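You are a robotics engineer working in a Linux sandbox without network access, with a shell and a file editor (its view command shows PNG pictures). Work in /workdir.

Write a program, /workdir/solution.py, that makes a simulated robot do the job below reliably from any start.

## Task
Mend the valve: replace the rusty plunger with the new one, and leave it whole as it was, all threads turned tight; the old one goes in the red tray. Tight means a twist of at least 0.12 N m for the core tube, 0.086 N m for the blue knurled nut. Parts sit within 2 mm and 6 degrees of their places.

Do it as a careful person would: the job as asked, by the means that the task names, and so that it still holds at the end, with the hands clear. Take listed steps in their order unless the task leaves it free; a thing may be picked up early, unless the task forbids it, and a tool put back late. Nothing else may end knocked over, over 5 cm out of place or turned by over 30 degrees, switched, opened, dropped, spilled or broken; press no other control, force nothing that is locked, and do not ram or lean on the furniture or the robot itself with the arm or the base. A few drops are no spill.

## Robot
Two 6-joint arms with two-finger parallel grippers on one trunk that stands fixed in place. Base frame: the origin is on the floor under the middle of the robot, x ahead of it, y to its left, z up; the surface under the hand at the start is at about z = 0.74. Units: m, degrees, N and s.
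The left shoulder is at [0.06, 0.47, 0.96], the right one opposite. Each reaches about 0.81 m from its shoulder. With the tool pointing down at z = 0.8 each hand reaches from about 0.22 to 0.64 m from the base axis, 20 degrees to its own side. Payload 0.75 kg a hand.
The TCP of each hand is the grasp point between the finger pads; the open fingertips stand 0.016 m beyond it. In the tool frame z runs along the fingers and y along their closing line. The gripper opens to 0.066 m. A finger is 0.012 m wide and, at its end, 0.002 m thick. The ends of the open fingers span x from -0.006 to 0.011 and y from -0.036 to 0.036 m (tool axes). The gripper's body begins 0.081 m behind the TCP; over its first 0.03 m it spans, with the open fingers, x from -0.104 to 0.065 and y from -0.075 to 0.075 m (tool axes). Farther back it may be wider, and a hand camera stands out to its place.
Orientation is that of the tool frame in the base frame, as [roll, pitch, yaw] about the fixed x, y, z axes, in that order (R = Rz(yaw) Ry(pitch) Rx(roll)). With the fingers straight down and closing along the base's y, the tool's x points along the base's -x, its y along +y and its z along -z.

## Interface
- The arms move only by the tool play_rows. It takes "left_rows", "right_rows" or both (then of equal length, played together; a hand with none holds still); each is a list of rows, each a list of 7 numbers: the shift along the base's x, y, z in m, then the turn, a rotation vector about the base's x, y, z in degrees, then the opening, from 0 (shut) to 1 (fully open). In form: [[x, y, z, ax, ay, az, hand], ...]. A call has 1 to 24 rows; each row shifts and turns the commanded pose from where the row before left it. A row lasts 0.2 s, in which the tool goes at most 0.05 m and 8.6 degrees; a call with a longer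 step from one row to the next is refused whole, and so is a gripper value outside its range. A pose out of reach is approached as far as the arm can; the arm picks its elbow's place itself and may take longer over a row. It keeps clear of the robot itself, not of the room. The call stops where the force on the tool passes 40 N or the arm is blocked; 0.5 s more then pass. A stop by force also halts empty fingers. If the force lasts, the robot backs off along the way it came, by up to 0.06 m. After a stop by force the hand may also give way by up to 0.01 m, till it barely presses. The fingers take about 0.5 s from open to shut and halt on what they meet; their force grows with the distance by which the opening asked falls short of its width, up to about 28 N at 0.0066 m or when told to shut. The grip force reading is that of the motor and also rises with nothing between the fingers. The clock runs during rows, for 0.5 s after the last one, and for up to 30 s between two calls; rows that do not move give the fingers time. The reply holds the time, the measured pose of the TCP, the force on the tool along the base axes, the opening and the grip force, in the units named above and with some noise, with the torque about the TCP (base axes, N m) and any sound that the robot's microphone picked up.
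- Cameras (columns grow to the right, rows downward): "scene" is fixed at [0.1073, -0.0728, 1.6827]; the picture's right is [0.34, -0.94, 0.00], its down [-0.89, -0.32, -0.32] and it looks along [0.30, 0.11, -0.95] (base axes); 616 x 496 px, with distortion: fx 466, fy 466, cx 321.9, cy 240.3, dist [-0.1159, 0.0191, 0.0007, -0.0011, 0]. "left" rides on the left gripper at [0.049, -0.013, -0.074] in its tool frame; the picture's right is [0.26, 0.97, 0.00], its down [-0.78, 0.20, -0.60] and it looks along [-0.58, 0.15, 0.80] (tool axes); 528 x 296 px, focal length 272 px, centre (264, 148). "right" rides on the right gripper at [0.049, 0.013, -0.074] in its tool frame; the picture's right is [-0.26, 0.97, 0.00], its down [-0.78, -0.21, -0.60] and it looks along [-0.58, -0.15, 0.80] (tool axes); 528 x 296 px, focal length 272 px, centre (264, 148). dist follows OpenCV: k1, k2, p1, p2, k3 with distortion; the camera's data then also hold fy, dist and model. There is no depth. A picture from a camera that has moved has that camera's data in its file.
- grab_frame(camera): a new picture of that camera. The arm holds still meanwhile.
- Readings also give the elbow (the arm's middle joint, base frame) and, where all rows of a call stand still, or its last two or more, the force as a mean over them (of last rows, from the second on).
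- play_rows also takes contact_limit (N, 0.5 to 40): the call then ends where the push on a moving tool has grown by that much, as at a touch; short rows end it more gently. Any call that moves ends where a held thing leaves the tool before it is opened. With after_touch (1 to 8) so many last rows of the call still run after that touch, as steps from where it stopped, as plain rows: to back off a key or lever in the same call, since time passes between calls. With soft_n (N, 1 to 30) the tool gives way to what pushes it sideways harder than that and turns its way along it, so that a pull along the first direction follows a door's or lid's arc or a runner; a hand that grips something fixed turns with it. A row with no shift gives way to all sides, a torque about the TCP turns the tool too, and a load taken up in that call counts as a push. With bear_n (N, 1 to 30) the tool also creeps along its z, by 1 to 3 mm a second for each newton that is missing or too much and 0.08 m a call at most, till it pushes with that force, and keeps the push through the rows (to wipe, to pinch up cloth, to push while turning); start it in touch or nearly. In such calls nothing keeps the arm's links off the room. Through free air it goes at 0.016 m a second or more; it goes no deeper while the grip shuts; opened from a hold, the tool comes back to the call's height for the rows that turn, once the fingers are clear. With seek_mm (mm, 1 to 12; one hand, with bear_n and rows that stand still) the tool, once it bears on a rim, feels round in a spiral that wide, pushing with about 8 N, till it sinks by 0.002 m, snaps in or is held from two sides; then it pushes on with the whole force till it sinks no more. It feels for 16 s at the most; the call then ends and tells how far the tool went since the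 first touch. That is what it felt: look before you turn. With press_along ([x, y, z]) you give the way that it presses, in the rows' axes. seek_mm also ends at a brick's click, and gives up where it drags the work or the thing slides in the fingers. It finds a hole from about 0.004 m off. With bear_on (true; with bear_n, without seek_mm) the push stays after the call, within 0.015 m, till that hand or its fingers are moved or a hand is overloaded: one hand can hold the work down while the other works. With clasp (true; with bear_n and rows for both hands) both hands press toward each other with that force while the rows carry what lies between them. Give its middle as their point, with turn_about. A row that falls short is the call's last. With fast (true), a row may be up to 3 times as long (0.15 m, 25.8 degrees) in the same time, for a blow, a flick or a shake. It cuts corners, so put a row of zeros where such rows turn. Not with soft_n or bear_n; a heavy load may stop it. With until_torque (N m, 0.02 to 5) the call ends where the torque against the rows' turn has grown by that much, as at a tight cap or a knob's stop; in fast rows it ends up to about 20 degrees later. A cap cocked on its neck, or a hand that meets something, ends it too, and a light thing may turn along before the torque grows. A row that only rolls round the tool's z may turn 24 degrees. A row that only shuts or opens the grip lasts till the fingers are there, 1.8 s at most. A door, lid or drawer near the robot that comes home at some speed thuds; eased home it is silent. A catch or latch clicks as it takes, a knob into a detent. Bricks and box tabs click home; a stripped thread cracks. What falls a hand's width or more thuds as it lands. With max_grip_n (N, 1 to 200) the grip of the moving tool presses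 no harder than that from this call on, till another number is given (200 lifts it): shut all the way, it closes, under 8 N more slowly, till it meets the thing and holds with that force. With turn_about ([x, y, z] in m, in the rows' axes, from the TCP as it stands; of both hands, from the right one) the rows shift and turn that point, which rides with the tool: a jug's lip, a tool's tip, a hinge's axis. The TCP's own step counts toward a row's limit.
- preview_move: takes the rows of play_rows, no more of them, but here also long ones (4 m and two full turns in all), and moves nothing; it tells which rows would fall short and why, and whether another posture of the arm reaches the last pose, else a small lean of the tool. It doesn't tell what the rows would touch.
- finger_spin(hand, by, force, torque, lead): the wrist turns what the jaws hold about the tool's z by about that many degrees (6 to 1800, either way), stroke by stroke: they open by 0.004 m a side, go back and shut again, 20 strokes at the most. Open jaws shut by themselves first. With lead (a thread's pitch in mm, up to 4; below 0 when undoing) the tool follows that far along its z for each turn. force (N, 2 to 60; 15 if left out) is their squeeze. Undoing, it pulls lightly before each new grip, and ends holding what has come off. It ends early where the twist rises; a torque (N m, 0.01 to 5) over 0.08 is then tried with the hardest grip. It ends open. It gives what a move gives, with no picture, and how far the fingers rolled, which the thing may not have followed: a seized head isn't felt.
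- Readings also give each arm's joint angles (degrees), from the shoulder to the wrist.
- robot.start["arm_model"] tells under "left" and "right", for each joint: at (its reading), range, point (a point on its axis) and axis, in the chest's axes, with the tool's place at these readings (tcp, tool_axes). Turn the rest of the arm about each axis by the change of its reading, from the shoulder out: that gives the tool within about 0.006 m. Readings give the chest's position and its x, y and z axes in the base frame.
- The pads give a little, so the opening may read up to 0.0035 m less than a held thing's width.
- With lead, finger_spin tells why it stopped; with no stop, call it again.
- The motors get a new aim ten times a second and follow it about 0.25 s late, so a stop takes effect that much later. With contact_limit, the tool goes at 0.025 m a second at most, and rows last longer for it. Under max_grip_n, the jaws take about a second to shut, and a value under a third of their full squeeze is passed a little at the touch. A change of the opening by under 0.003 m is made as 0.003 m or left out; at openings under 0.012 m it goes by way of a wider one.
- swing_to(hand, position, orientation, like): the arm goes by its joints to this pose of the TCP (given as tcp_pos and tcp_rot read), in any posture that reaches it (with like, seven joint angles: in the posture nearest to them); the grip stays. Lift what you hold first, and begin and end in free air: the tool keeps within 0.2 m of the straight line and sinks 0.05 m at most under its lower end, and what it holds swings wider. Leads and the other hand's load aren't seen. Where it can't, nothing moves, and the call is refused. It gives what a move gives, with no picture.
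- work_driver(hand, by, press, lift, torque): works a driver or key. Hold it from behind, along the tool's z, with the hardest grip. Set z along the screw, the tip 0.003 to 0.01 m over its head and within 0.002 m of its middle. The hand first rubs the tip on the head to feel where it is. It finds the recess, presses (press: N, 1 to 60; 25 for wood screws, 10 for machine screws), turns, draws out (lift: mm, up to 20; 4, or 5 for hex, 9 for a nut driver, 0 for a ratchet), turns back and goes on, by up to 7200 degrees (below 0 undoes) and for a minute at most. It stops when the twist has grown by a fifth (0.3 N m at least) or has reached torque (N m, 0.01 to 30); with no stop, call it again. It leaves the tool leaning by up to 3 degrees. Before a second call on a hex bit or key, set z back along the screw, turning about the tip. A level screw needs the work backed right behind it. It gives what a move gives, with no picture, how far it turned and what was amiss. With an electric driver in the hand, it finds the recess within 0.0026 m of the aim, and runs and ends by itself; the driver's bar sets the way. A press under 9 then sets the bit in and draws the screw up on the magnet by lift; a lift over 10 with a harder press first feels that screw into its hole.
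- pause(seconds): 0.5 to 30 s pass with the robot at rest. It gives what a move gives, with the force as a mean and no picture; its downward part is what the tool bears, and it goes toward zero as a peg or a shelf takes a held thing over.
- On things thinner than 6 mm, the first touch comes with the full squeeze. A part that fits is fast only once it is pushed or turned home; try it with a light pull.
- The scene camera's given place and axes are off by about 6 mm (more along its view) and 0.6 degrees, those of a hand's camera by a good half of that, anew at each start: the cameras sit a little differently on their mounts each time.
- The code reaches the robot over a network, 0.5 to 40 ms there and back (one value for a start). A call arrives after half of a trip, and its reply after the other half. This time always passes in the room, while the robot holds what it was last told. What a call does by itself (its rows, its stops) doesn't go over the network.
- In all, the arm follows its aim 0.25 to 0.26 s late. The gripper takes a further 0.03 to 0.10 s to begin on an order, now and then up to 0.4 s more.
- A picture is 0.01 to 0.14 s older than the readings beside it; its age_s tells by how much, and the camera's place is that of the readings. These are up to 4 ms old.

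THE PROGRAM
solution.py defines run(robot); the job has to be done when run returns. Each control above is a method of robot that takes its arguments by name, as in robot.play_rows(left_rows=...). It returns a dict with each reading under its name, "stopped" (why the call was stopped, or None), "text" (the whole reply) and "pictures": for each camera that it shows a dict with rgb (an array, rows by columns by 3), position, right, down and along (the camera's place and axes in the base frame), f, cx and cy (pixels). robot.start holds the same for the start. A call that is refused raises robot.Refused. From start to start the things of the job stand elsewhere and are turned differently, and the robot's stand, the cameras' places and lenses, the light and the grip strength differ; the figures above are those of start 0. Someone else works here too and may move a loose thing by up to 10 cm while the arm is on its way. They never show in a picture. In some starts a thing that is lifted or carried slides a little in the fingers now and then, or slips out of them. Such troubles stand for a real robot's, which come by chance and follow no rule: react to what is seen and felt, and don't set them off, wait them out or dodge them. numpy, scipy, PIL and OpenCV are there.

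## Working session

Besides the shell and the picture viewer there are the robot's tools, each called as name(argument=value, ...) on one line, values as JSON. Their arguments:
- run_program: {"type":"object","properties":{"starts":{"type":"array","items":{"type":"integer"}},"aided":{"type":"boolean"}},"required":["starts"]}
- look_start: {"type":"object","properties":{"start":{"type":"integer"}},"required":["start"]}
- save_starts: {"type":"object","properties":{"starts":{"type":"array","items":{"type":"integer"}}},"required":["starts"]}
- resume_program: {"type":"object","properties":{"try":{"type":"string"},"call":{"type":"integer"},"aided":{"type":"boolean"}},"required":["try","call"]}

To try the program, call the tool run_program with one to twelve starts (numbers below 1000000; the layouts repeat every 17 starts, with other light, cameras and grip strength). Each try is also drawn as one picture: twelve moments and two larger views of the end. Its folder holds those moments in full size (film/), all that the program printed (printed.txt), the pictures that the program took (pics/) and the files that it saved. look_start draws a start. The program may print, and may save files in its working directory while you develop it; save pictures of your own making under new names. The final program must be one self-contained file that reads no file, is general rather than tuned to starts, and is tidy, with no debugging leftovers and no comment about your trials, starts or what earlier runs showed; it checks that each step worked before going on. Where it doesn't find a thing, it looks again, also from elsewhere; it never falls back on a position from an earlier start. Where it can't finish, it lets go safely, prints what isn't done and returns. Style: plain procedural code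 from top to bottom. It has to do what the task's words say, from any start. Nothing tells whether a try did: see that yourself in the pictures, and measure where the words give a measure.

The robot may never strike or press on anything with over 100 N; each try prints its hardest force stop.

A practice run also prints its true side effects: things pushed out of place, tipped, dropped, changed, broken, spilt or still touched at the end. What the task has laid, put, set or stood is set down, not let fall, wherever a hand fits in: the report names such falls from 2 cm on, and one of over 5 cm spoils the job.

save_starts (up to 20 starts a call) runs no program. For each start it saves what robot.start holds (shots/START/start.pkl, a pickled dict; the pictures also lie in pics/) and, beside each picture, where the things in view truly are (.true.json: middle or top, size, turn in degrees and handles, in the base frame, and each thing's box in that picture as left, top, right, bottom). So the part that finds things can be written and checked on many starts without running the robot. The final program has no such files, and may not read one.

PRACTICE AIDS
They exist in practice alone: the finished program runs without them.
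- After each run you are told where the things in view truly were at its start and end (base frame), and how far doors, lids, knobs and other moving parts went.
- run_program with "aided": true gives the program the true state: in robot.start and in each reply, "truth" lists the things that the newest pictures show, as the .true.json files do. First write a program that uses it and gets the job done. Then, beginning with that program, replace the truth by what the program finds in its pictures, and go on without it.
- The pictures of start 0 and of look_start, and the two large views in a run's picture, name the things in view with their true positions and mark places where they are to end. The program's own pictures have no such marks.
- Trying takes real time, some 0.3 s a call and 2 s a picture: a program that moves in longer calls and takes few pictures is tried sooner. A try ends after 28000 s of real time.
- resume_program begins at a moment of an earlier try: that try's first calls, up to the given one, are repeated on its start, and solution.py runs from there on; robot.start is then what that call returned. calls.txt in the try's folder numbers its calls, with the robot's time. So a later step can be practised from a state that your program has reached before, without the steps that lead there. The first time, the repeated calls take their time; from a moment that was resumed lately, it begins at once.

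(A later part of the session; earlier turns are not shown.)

```bash
cd /workdir; ls; wc -l src/*; cat build.py; cat devlog.py
```

```text
an1.py
an2.py
an3.py
ba0.pkl
ba0.py
build.py
cal.pkl
cases.pkl
dev.py
devlog.py
dv.py
fing.py
lg.sh
mont.py
pics
runs
shots
solution.py
src
start0
sub.py
t1.py
t10.py
t11.py
t12.py
t13.py
t14.py
t15.py
t16.py
t17.py
t18.py
t19.py
t2.pkl
t2.py
t20.py
t21.py
t22.py
t23.py
t24.py
t3.py
t4.py
t5.py
t6.py
t7.py
t8.py
t9.py
tw.py
v
x1.py
x2.py
x3.py
x4.py
x5.py
x6.py
xc.py
  159 src/10_geometry.py
   59 src/15_models.py
  172 src/20_vision.py
  300 src/30_arm.py
  235 src/40_bench.py
  231 src/50_finding.py
  248 src/60_handling.py
  106 src/70_threads.py
  115 src/80_job.py
 1625 total
import glob,sys
s=''.join(open(f).read() for f in sorted(glob.glob('/workdir/src/[0-8]*.py')))
for f in sys.argv[1:]: s+='\n\n'+open(f).read()
open('/workdir/solution.py','w').write(s.rstrip()+'\n')
import pickle as _pk, os as _os, functools as _ft
np.set_printoptions(suppress=True,precision=1,linewidth=200)
_LOG=open('dev.txt','w'); _VIEWS=[]; _TRUTH={}; _DEPTH=[0]; _CALLS=[0]; _JOB=[None]; _STACK=[]
def dbg(*a): print('  '*_DEPTH[0]+' '.join(str(x) for x in a),file=_LOG,flush=True)
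U6=np.array([1e3]*3+[57.3]*3)
def _job_state():
    job=_JOB[0]; d=dict(vars(job)); d['arm']={a:b for a,b in vars(job.arm).items() if a not in('robot','reply')}
    d['things']=[{a:b for a,b in vars(t).items() if a not in('colour','solids','corners')} for t in job.things]
    d['held']=job.held and job.held.name
    for k in 'nut coil tube spring old new tray holder cells bare into_clutter'.split(): d.pop(k,None)
    return d
def restore(job,d,maps=None):
    for k,v in d.items():
        if k=='arm': vars(job.arm).update(v)
        elif k=='things':
            for t,s in zip(job.things,v): vars(t).update(s)
        elif k=='held': job.held=next((t for t in job.things if t.name==v),None)
        else: setattr(job,k,v)
    if maps: vars(job).update(maps)
_look=look
def look(arm):
    v=_look(arm); _CALLS[0]+=1; d=dict(vars(v)); d['image']=cv2.imencode('.png',d['image'].astype(np.uint8))[1]; d['t']=arm.reply['t']; d['job']=_job_state(); d['stack']=list(_STACK); d['truth']=dict(_TRUTH)
    _os.makedirs('views',exist_ok=True); _pk.dump(d,open(f'views/{len(_VIEWS):03d}.pkl','wb')); dbg('look',len(_VIEWS),'call',_CALLS[0]); _VIEWS.append(1)
    return v
_drive=drive
def drive(arm,aims,still=1,**o):
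    try: return _drive(arm,aims,still,**o)
    finally:
        r=arm.reply; h=arm.hand
        dbg('. ',r['t'],arm.tool[:3,3]*1e3,'q6 %.0f'%(arm.joints[5]/DEG),'F',r[h+'_contact_force'],'Tz',r[h+'_torque'][2],'op',r[h+'_opening'],r[h+'_grip_force'],r['stopped'] or '',extra(r))
_note=note
def note(arm,reply):
    if reply is not getattr(arm,'reply',None) and reply is not arm.robot.start: _CALLS[0]+=1
    _TRUTH.update({t['name']:t for t in reply.get('truth',[])}); return _note(arm,reply)
def extra(r):
    return ' / '.join(l for l in r['text'].split('\n') if not l.startswith(('t:','left_','right_','chest','left joints','right joints','stopped','truth')))[:200]
def _show(x):
    if isinstance(x,np.ndarray) and x.shape==(4,4): return '<%s z%s y%.0f>'%(x[:3,3]*1e3,(x[:3,2]*100).round().astype(int),heading(x[:3,0])/DEG)
    if isinstance(x,(float,np.floating)): return '%.4g'%x
    if isinstance(x,(bool,np.bool_,int,str)) or x is None: return str(x)
    if isinstance(x,tuple): return '('+', '.join(map(_show,x))+')'
    if hasattr(x,'name'): return x.name
    if hasattr(x,'score'): return 'fit %.2f m%.2f n%d %s'%(x.score,getattr(x,'merit',0),x.count,_show(x.pose))
    if isinstance(x,list) and x and hasattr(x[0],'score'): return ' | '.join(map(_show,x[:3]))
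    return ''
def _trace(name,quiet=False):
    f=globals()[name]
    def g(*a,**k):
        head=name+' '+' '.join(s for s in map(_show,a) if s)
        if not quiet: dbg('>',head,'call',_CALLS[0])
        _DEPTH[0]+=1; _STACK.append(name)
        try: r=f(*a,**k)
        except Setback as e: _DEPTH[0]-=1; _STACK.pop(); dbg('!',name,e); raise
        _DEPTH[0]-=1; _STACK.pop()
        if quiet: dbg('=',head,'->',_show(r))
        elif r is not None: dbg('<',name,_show(r))
        return r
    globals()[name]=g
for _n in 'survey strip discard rebuild free_hand study_valve hunt recognise in_valve take park put_down insert stand_up unscrew tighten start_thread grip_thread stroke_in lower'.split(): _trace(_n)
for _n in 'spot_valve leads convincing best_hold comes_off shut_on is_clear settle'.split(): _trace(_n,True)
_fit=fit
def fit(*a,**k):
    r=_fit(*a,**k); _fit.last=r; return r
_check_hold=check_hold
def check_hold(job,view):
    h=job.hold; r=_check_hold(job,view); dbg('= hold',job.held.name,r,_show(job.hold),'chg',step_between(h,job.hold)*U6); return r
_valve_in=valve_in
def valve_in(job,view):
    r=_valve_in(job,view); dbg('= valve %.2f n%d'%(_fit.last.score,_fit.last.count),step_between(job.valve,_fit.last.pose)*U6); return r
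_new_job=new_job
def new_job(robot):
    _JOB[0]=_new_job(robot); return _JOB[0]
_map=map_table
def map_table(job,views):
    _map(job,views); _pk.dump(dict(cells=job.cells,bare=job.bare,into_clutter=job.into_clutter),open('maps.pkl','wb'))
_match=match
def match(*a,**k):
    r=_match(*a,**k)
    if _STACK and _STACK[-1] in('in_valve','grip_thread','study_valve'): dbg('= match',_show(r))
    return r
_SET=[]; _print=print; _MAXSET=3
def print(*a,**k):
    _print(*a,**k)
    if not k and a[0].startswith('Setback'):
        _SET.append(1); dbg('#####',*a,'call',_CALLS[0])
        if len(_SET)>=_MAXSET: raise KeyError('enough')
_run=run
def run(robot):
    try: _run(robot)
    except KeyError as e:
        if 'enough' not in str(e): raise
    _pk.dump(_TRUTH,open('truth.pkl','wb'))
```

```bash
cd /workdir; cat src/0*.py src/10*.py src/15*.py src/20*.py
```

```text
"""Mend the solenoid valve: strip it, bin the rusty plunger, fit the new one and rebuild it.

Lengths are in m and angles in radians unless a name says otherwise. A pose is a 4 x 4 matrix.
"""
from types import SimpleNamespace

import cv2
import numpy as np
from scipy.optimize import least_squares
from scipy.spatial import ConvexHull
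from scipy.spatial.transform import Rotation

MM = 0.001
DEG = np.pi / 180
X, Y, Z = np.eye(3)
TABLE = 0.74  # about; the valve's sightings refine it


class Setback(Exception):
    """A step has not worked, and has to be done afresh."""


# ---------------------------------------------------------------- poses

def unit(v):
    return v / np.maximum(np.linalg.norm(v, axis=-1, keepdims=True), 1e-12)


def pose(position=(0, 0, 0), turn=(0, 0, 0)):
    """The pose at a position, turned by a rotation vector or matrix."""
    result = np.eye(4)
    result[:3, :3] = turn if np.ndim(turn) == 2 else cv2.Rodrigues(np.array(turn, float))[0]
    result[:3, 3] = position
    return result


def inverse(frame):
    return pose(-frame[:3, :3].T @ frame[:3, 3], frame[:3, :3].T)


def place(frame, points):
    return np.asarray(points) @ frame[:3, :3].T + frame[:3, 3]


def nudged(frame, step):
    """The frame shifted by step[:3] and turned about its own origin by step[3:], in outer axes."""
    return pose(frame[:3, 3] + step[:3], pose(turn=step[3:])[:3, :3] @ frame[:3, :3])


def shifted(frame, shift):
    return pose(frame[:3, 3] + shift, frame[:3, :3])


def step_between(start, end):
    """The step that nudges one pose into another."""
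    turn = Rotation.from_matrix(end[:3, :3] @ start[:3, :3].T).as_rotvec()
    return np.r_[end[:3, 3] - start[:3, 3], turn]


def heading(vector):
    return np.arctan2(vector[1], vector[0])


def level(angle):
    return np.array([np.cos(angle), np.sin(angle), 0.0])


def wrapped(angle):
    return (angle + np.pi) % (2 * np.pi) - np.pi


# ---------------------------------------------------------------- solids

def polygon(across, sides=32):
    """A regular outline, given by its width across the flats; with many sides, a circle."""
    angles = (np.arange(sides) + 0.5) * 2 * np.pi / sides
    return np.c_[np.cos(angles), np.sin(angles)] * across / 2 / np.cos(np.pi / sides)


def rectangle(length, width, radius=0.0):
    corners = np.array([[1, 1], [-1, 1], [-1, -1], [1, -1]]) * [length / 2 - radius, width / 2 - radius]
    if not radius:
        return corners
    angles = (np.arange(4)[:, None] + np.linspace(0, 1, 6)) * np.pi / 2
    return (corners[:, None] + radius * np.stack([np.cos(angles), np.sin(angles)], -1)).reshape(-1, 2)


def hull(points):
    """A convex solid that can hide things but has no edges to be fitted."""
    planes = np.unique(ConvexHull(points).equations.round(7), axis=0)
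    return SimpleNamespace(corners=np.array(points), planes=planes, backdrop=False)


def prism(outline, bottom, top, frame=np.eye(4), bore=None, rims=(0, 1)):
    """A convex outline drawn out along z, in mm, with the rim of a bore on its ends."""
    outline, ends = np.array(outline) * MM, np.array([bottom, top]) * MM
    solid = hull(place(frame, [[*corner, z] for corner in outline for z in ends]))
    solid.outline, solid.ends, solid.frame, solid.rims = outline, ends, frame, rims
    solid.bore = bore
    return solid


def moved(solids, frame):
    """The solids, as things that hide others, at a pose."""
    back = inverse(frame)
    return [SimpleNamespace(corners=place(frame, solid.corners), planes=solid.planes @ back, backdrop=solid.backdrop)
            for solid in solids]


def hidden(points, eye, solids, margin):
    """Which points lie behind one of the solids, each grown by the margin."""
    covered = np.zeros(len(points), bool)
    for solid in solids:
        start = solid.planes[:, :3] @ eye + solid.planes[:, 3] - margin
        slope = (points - eye) @ solid.planes[:, :3].T
        crossing = -start / np.where(abs(slope) < 1e-12, 1e-12, slope)
        enter = np.where(slope < 0, crossing, 0).max(1)
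        leave = np.where(slope >= 0, crossing, 1).min(1)
        covered |= enter < np.minimum(leave, 1)
    return covered


def rim_samples(outline, spacing):
    """Points along an outline, with its direction and the number of the side at each."""
    sides = np.roll(outline, -1, 0) - outline
    lengths = np.linalg.norm(sides, axis=1)
    count = max(8, int(lengths.sum() / spacing))
    along = (np.arange(count) + 0.5) * lengths.sum() / count
    side = np.searchsorted(np.cumsum(lengths), along)
    part = (along - np.cumsum(lengths)[side]) / lengths[side] + 1
    return outline[side] + sides[side] * part[:, None], unit(sides)[side], side


def prism_edges(solid, eye, spacing):
    """Points and directions of the edges that a prism turns to the eye."""
    eye = place(inverse(solid.frame), eye)
    sides = unit(np.roll(solid.outline, -1, 0) - solid.outline)
    facing = ((eye[:2] - solid.outline) * np.c_[sides[:, 1], -sides[:, 0]]).sum(1) > 0
    points, directions = [np.zeros((0, 3))], [np.zeros((0, 3))]
    for end in solid.rims:
        z = solid.ends[end]
        face_seen = (eye[2] > z) == bool(end)
        rim, tangent, side = rim_samples(solid.outline, spacing)
        rims = [(rim[facing[side] | face_seen], tangent[facing[side] | face_seen])]
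        if face_seen and solid.bore is not None:
            rims.append(rim_samples(polygon(solid.bore * MM), spacing)[:2])
        for rim, tangent in rims:
            points.append(np.c_[rim, np.full(len(rim), z)])
            directions.append(np.c_[tangent, np.zeros(len(rim))])
    sharp = (sides * np.roll(sides, 1, 0)).sum(1) < 0.8
    before = np.roll(facing, 1)
    count = max(1, int(np.ptp(solid.ends) / spacing))
    heights = solid.ends[0] + (np.arange(count) + 0.5) * np.ptp(solid.ends) / count
    for corner in solid.outline[(facing != before) | (sharp & facing)]:
        points.append(np.c_[np.tile(corner, (count, 1)), heights])
        directions.append(np.tile(Z, (count, 1)))
    return place(solid.frame, np.concatenate(points)), np.concatenate(directions) @ solid.frame[:3, :3].T


# ---------------------------------------------------------------- the parts, each with its origin under its axis

def port(side):
    frame = pose([0, 0, 30.5 * MM], Y * side * np.pi / 2)
    return [prism(polygon(26, 6), 25, 38, frame, rims=[0]), prism(polygon(30, 6), 38, 54, frame),
            prism(polygon(22), 54, 60, frame)]


def backdrop(solids):
    """Mark solids as ones that other things may rest on and show against."""
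    for solid in solids:
        solid.backdrop = True
    return solids


def tray():
    """The tray's outlines, which are solid only in its floor, and its four walls."""
    outlines = [prism(rectangle(100, 76, 10), 0, 24), prism(rectangle(94, 70, 7), 23.8, 24, rims=[1])]
    for outline in outlines:
        outline.planes = prism(rectangle(98, 74, 10), 0, 4).planes
    walls = [rectangle(2.5, 62) + [side * 48.5, 0] for side in (1, -1)]
    walls += [rectangle(86, 2.5) + [0, side * 36.5] for side in (1, -1)]
    return backdrop(outlines + [hull(prism(wall, 0, 23.5).corners) for wall in walls])


PLATE = backdrop([prism(rectangle(140, 80), 0, 7.5)])
BODY = ([prism(rectangle(50, 46, 6), 8, 62, bore=27.5)] + PLATE + port(1) + port(-1)
        + [prism(polygon(8.5), 8, 10.7, pose([x * MM, y * MM, 0]), rims=[1]) for x in (-59, 59) for y in (-29, 29)])
NUT = [prism(polygon(26.9), 1, 13.2, bore=10.4)]
COIL = [prism(rectangle(38.5, 38.5, 7), 0, 39, bore=19), prism(rectangle(7, 26) + [22.5, 0], 7.5, 34)]
TUBE = [prism(polygon(17.6), 18, 56), prism(polygon(9.8), 56, 66.7, rims=[1]), prism(polygon(36, 6), 7, 18),
        prism(polygon(26), 0, 6.8, rims=[0])]
SPRING = [prism(polygon(12.1), 0, 16, bore=9.2)]
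PLUNGER = [prism(polygon(13.5), 0, 37.9), prism(polygon(8.6), 38, 44.8, rims=[1])]
TRAY = tray()
HOLDER = [prism(rectangle(48, 48), 0, 4), prism(polygon(27), 4, 19, bore=14.5)]
PLATFORM = hull([[x, y, z] for x in (-0.2, 0.185) for y in (-0.62, 0.62) for z in (0.78, 0.85)])  # the arms' own base


def stacked(solids, frame):
    """The solids of a part as they sit at a pose in another part's frame."""
    return [prism(s.outline / MM, *(s.ends / MM), frame @ s.frame, s.bore, s.rims) for s in solids]


def finger(side, opening, shape=(3.6, 5.0, 0.35, 0.095, 0.2, 0.45, 0.0)):
    """One finger in the tool's frame, with the three edges of its outline round the tip."""
    middle, half, far_x, far_y, near_x, near_y, thick = shape
    flip, out = np.array([1, side, 1]) * MM, np.array([0, opening / 2 / MM, 0])
    far, near = np.array([middle - half, 0, 16]), np.array([middle + half, thick, 16])
    up_far, up_near = np.array([-far_x, far_y, -1]), np.array([near_x, near_y, -1])
    solid = hull((np.array([far, near, near + [0, 0.5, 0], far + 75 * up_far, far + 75 * up_far + [0, 22, 0],
                            near + 75 * up_near, near + 75 * up_near * [1, 0.2, 1]]) + out) * flip)
    lines = [(far + 3 * up_far, far + 36 * up_far, 18), (near + 2 * up_near, near + 24 * up_near, 18),
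             (0.8 * far + 0.2 * near, 0.2 * far + 0.8 * near, 8)]
    solid.wires = (np.concatenate([(np.linspace(a, b, n) + out) * flip for a, b, n in lines]),
                   np.concatenate([np.tile(unit((b - a) * flip), (n, 1)) for a, b, n in lines]))
    return solid


# ---------------------------------------------------------------- fitting solids to pictures

EDGE_STEP = 14.0  # the step in colour that counts as half an edge


def project(view, points):
    """Pixel positions of points; those behind the camera land far outside the picture."""
    local = place(inverse(view.camera), points)
    flat = local[..., :2] / np.maximum(local[..., 2:], 1e-3)
    return flat * view.focal + view.centre


def sight_lines(view, pixels):
    flat = (np.asarray(pixels, float) - view.centre) / view.focal
    return unit(np.concatenate([flat, np.ones_like(flat[..., :1])], -1) @ view.camera[:3, :3].T)


def on_plane(view, pixels, height):
    """Where the sight lines of pixels meet a level plane."""
    lines, eye = sight_lines(view, pixels), view.camera[:3, 3]
    return eye + lines * (height - eye[2]) / np.minimum(lines[..., 2:], -1e-3)


def in_picture(view, pixels, border=3):
    size = np.array(view.image.shape[1::-1])
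    return np.all((pixels >= border) & (pixels <= size - 1 - border), axis=-1)


def sample(image, pixels):
    """The image at a two-dimensional array of pixel positions."""
    return cv2.remap(image, pixels.astype(np.float32), None, cv2.INTER_LINEAR, borderMode=cv2.BORDER_REPLICATE)


def visible_edges(view, solids, frame, spacing_px=4):
    """Edge points of a model that show in a view: in the model's frame, as pixels, and their pixel normals."""
    eye = place(inverse(frame), view.camera[:3, 3])
    spacing = spacing_px * np.linalg.norm(eye - solids[0].corners.mean(0)) / view.focal
    edges = [prism_edges(solid, eye, spacing) for solid in solids if hasattr(solid, "outline")]
    edges += [solid.wires for solid in solids if hasattr(solid, "wires")]
    points, directions = (np.concatenate(part) for part in zip(*edges))
    pixels = project(view, place(frame, points))
    tangent = unit(project(view, place(frame, points + 1e-4 * directions)) - pixels)
    seen = in_picture(view, pixels) & ~hidden(points, eye, solids, -0.2 * MM)
    seen &= ~hidden(place(frame, points), view.camera[:3, 3], view.blockers, 0.4 * MM)
    return points[seen], pixels[seen], np.c_[-tangent[:, 1], tangent[:, 0]][seen]


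def edge_peaks(view, pixels, normals, reach):
    """Offsets and strengths (0 to 1) of the colour edges that cross each normal."""
    offsets = np.arange(-reach - 1.5, reach + 1.6, 0.5)
    lines = pixels[:, None] + normals[:, None] * offsets[:, None]
    aside = np.c_[normals[:, 1], -normals[:, 0]][:, None]
    profile = sum(sample(view.image, lines + k * aside) for k in (-1, 0, 1)) / 3
    slope = np.linalg.norm(profile[:, 3:] - profile[:, :-3], axis=2)
    left, middle, right = slope[:, :-2], slope[:, 1:-1], slope[:, 2:]
    fine = 0.25 * (left - right) / np.minimum(left - 2 * middle + right, -1e-6)
    strength = np.where((middle > left) & (middle >= right), middle ** 2 / (middle ** 2 + EDGE_STEP ** 2), 0)
    return offsets[2:-3] + 0.25 + np.clip(fine, -0.5, 0.5), strength


def pixel_rates(view, points, normals, origin):
    """How each point's pixel moves along its normal with a step of the model about its origin."""
    local = place(inverse(view.camera), points)
    rate = np.c_[normals, -(normals * local[:, :2]).sum(1) / local[:, 2]] * view.focal / local[:, 2:]
    rate = rate @ view.camera[:3, :3].T
    return np.c_[rate, np.cross(points - origin, rate)]


def fit(views, solids, frame, spread, reach=4.0):
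    """Draw a model onto the edges in the views, from a first pose that may be off by the spread (six numbers).

    Gives the pose, the share of the edges that were found, and the information matrix of the pose.
    """
    first, prior = frame, np.diag(1 / np.square(spread))
    for width in np.geomspace(reach, 0.7, 7):
        information, pull, found = np.zeros((6, 6)), np.zeros(6), [np.zeros(0)]
        for view in views:
            points, pixels, normals = visible_edges(view, solids, frame)
            if len(points) < 4:
                continue
            offsets, strength = edge_peaks(view, pixels, normals, 2.5 * width)
            weights = strength * np.exp(-0.5 * (offsets / width) ** 2)
            total = weights.sum(1)
            trust = total / (total + 0.25) / (1 + width ** 2)
            rates = pixel_rates(view, place(frame, points), normals, frame[:3, 3])
            information += (rates.T * trust) @ rates
            pull += rates.T @ (trust * (weights * offsets).sum(1) / np.maximum(total, 1e-9))
            found.append(weights.max(1))
        frame = nudged(frame, 1.3 * np.linalg.solve(information + prior, pull - prior @ step_between(first, frame)))
    found = np.concatenate(found)
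    return SimpleNamespace(pose=frame, score=found.sum() / max(len(found), 40), information=information,
                           count=len(found))


def edge_maps(view):
    """For eight directions, how strongly the picture has an edge across that direction near each pixel."""
    if view.maps is None:
        smooth = cv2.GaussianBlur(view.image, (0, 0), 0.8)
        across, down = (cv2.Sobel(smooth, -1, *order) / 4 for order in ((1, 0), (0, 1)))
        slopes = [np.linalg.norm(across * np.cos(a) + down * np.sin(a), axis=2) for a in np.arange(8) * np.pi / 8]
        maps = [np.maximum(slopes[k] - 1.5 * slopes[(k + 4) % 8], 0) for k in range(8)]
        view.maps = np.array([cv2.GaussianBlur(m ** 2 / (m ** 2 + EDGE_STEP ** 2), (0, 0), 1.2) for m in maps],
                             np.float32)
    return view.maps


def best_shift(view, solids, frame, reach):
    """Slide a model's edges over the picture: the best score, and the pixel shift that gives it."""
    _, pixels, normals = visible_edges(view, solids, frame)
    maps = np.pad(edge_maps(view), ((0, 0), (reach, reach), (reach, reach)))
    bins = np.round(np.arctan2(normals[:, 1], normals[:, 0]) / (np.pi / 8)).astype(int) % 8
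    size = 2 * reach + 1
    total = np.zeros((size, size))
    for k, (column, row) in zip(bins, np.round(pixels).astype(int)):
        total += maps[k, row:row + size, column:column + size]
    row, column = np.unravel_index(total.argmax(), total.shape)
    return total.max() / max(len(pixels), 20), np.array([column, row]) - reach


def search(view, solids, frames, reach, slide_level=False):
    """Each of the poses, slid across the view to where it suits best: (score, pose) pairs, the best first."""
    results = []
    for frame in frames:
        score, shift = best_shift(view, solids, frame, reach)
        middle = place(frame, solids[0].corners.mean(0))
        pixel, eye = project(view, middle) + shift, view.camera[:3, 3]
        if slide_level:
            there = on_plane(view, pixel, middle[2])
        else:
            there = eye + sight_lines(view, pixel) * np.linalg.norm(middle - eye)
        results.append((score, shifted(frame, there - middle)))
    return sorted(results, key=lambda result: -result[0])


def match(view, solids, frames, reach, spread, slide_level=True):
    """Search from several poses and fit the most promising: the best fit."""
    guesses = [frame for _, frame in search(view, solids, frames, reach, slide_level)[:3]]
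    rough = max((fit([view], solids, guess, spread, 5) for guess in guesses), key=lambda found: found.score)
    return fit([view], solids, rough.pose, np.array(spread) / 2, 2.5)


def colours(view):
    """For each pixel, as logarithms: red and blue against green, lightness, and lightness against the surroundings."""
    if view.colours is None:
        red, green, blue = np.moveaxis(np.log(cv2.GaussianBlur(view.image, (0, 0), 1.0) + 8), 2, 0)
        around = np.log(cv2.medianBlur(view.image[..., 1].astype(np.uint8), 31) + np.float32(8))
        view.colours = np.dstack([red - green, blue - green, green, green - around])
    return view.colours


def filled_red(image):
    """The picture's redness with narrow gaps filled, which leaves a spring's outline without its many turns."""
    disc = cv2.getStructuringElement(cv2.MORPH_ELLIPSE, (9, 9))
    return np.dstack([cv2.morphologyEx(image[..., 0] - image[..., 1], cv2.MORPH_CLOSE, disc)] * 3)


def silhouette(view, solids, grow=0):
    """The pixels that placed solids cover, grown by some pixels."""
    mask = np.zeros(view.image.shape[:2], np.uint8)
    for solid in solids:
        if (place(inverse(view.camera), solid.corners)[:, 2] > 2 * MM).all():
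            outline = np.clip(project(view, solid.corners), -5000, 5000).round().astype(np.int32)
            cv2.fillConvexPoly(mask, cv2.convexHull(outline), 1)
    return cv2.dilate(mask, np.ones((2 * grow + 1, 2 * grow + 1))) > 0


def patches(mask, gap):
    """The areas and middles of a mask's patches, rid of specks and joined over gaps, the largest first."""
    mask = cv2.morphologyEx(mask.astype(np.uint8), cv2.MORPH_OPEN, np.ones((3, 3)))
    mask = cv2.morphologyEx(mask, cv2.MORPH_CLOSE, np.ones((gap, gap)))
    _, _, stats, middles = cv2.connectedComponentsWithStats(mask)
    return sorted(zip(stats[1:, cv2.CC_STAT_AREA], middles[1:]), key=lambda patch: -patch[0])cat: 'src/0*.py': No such file or directory
```

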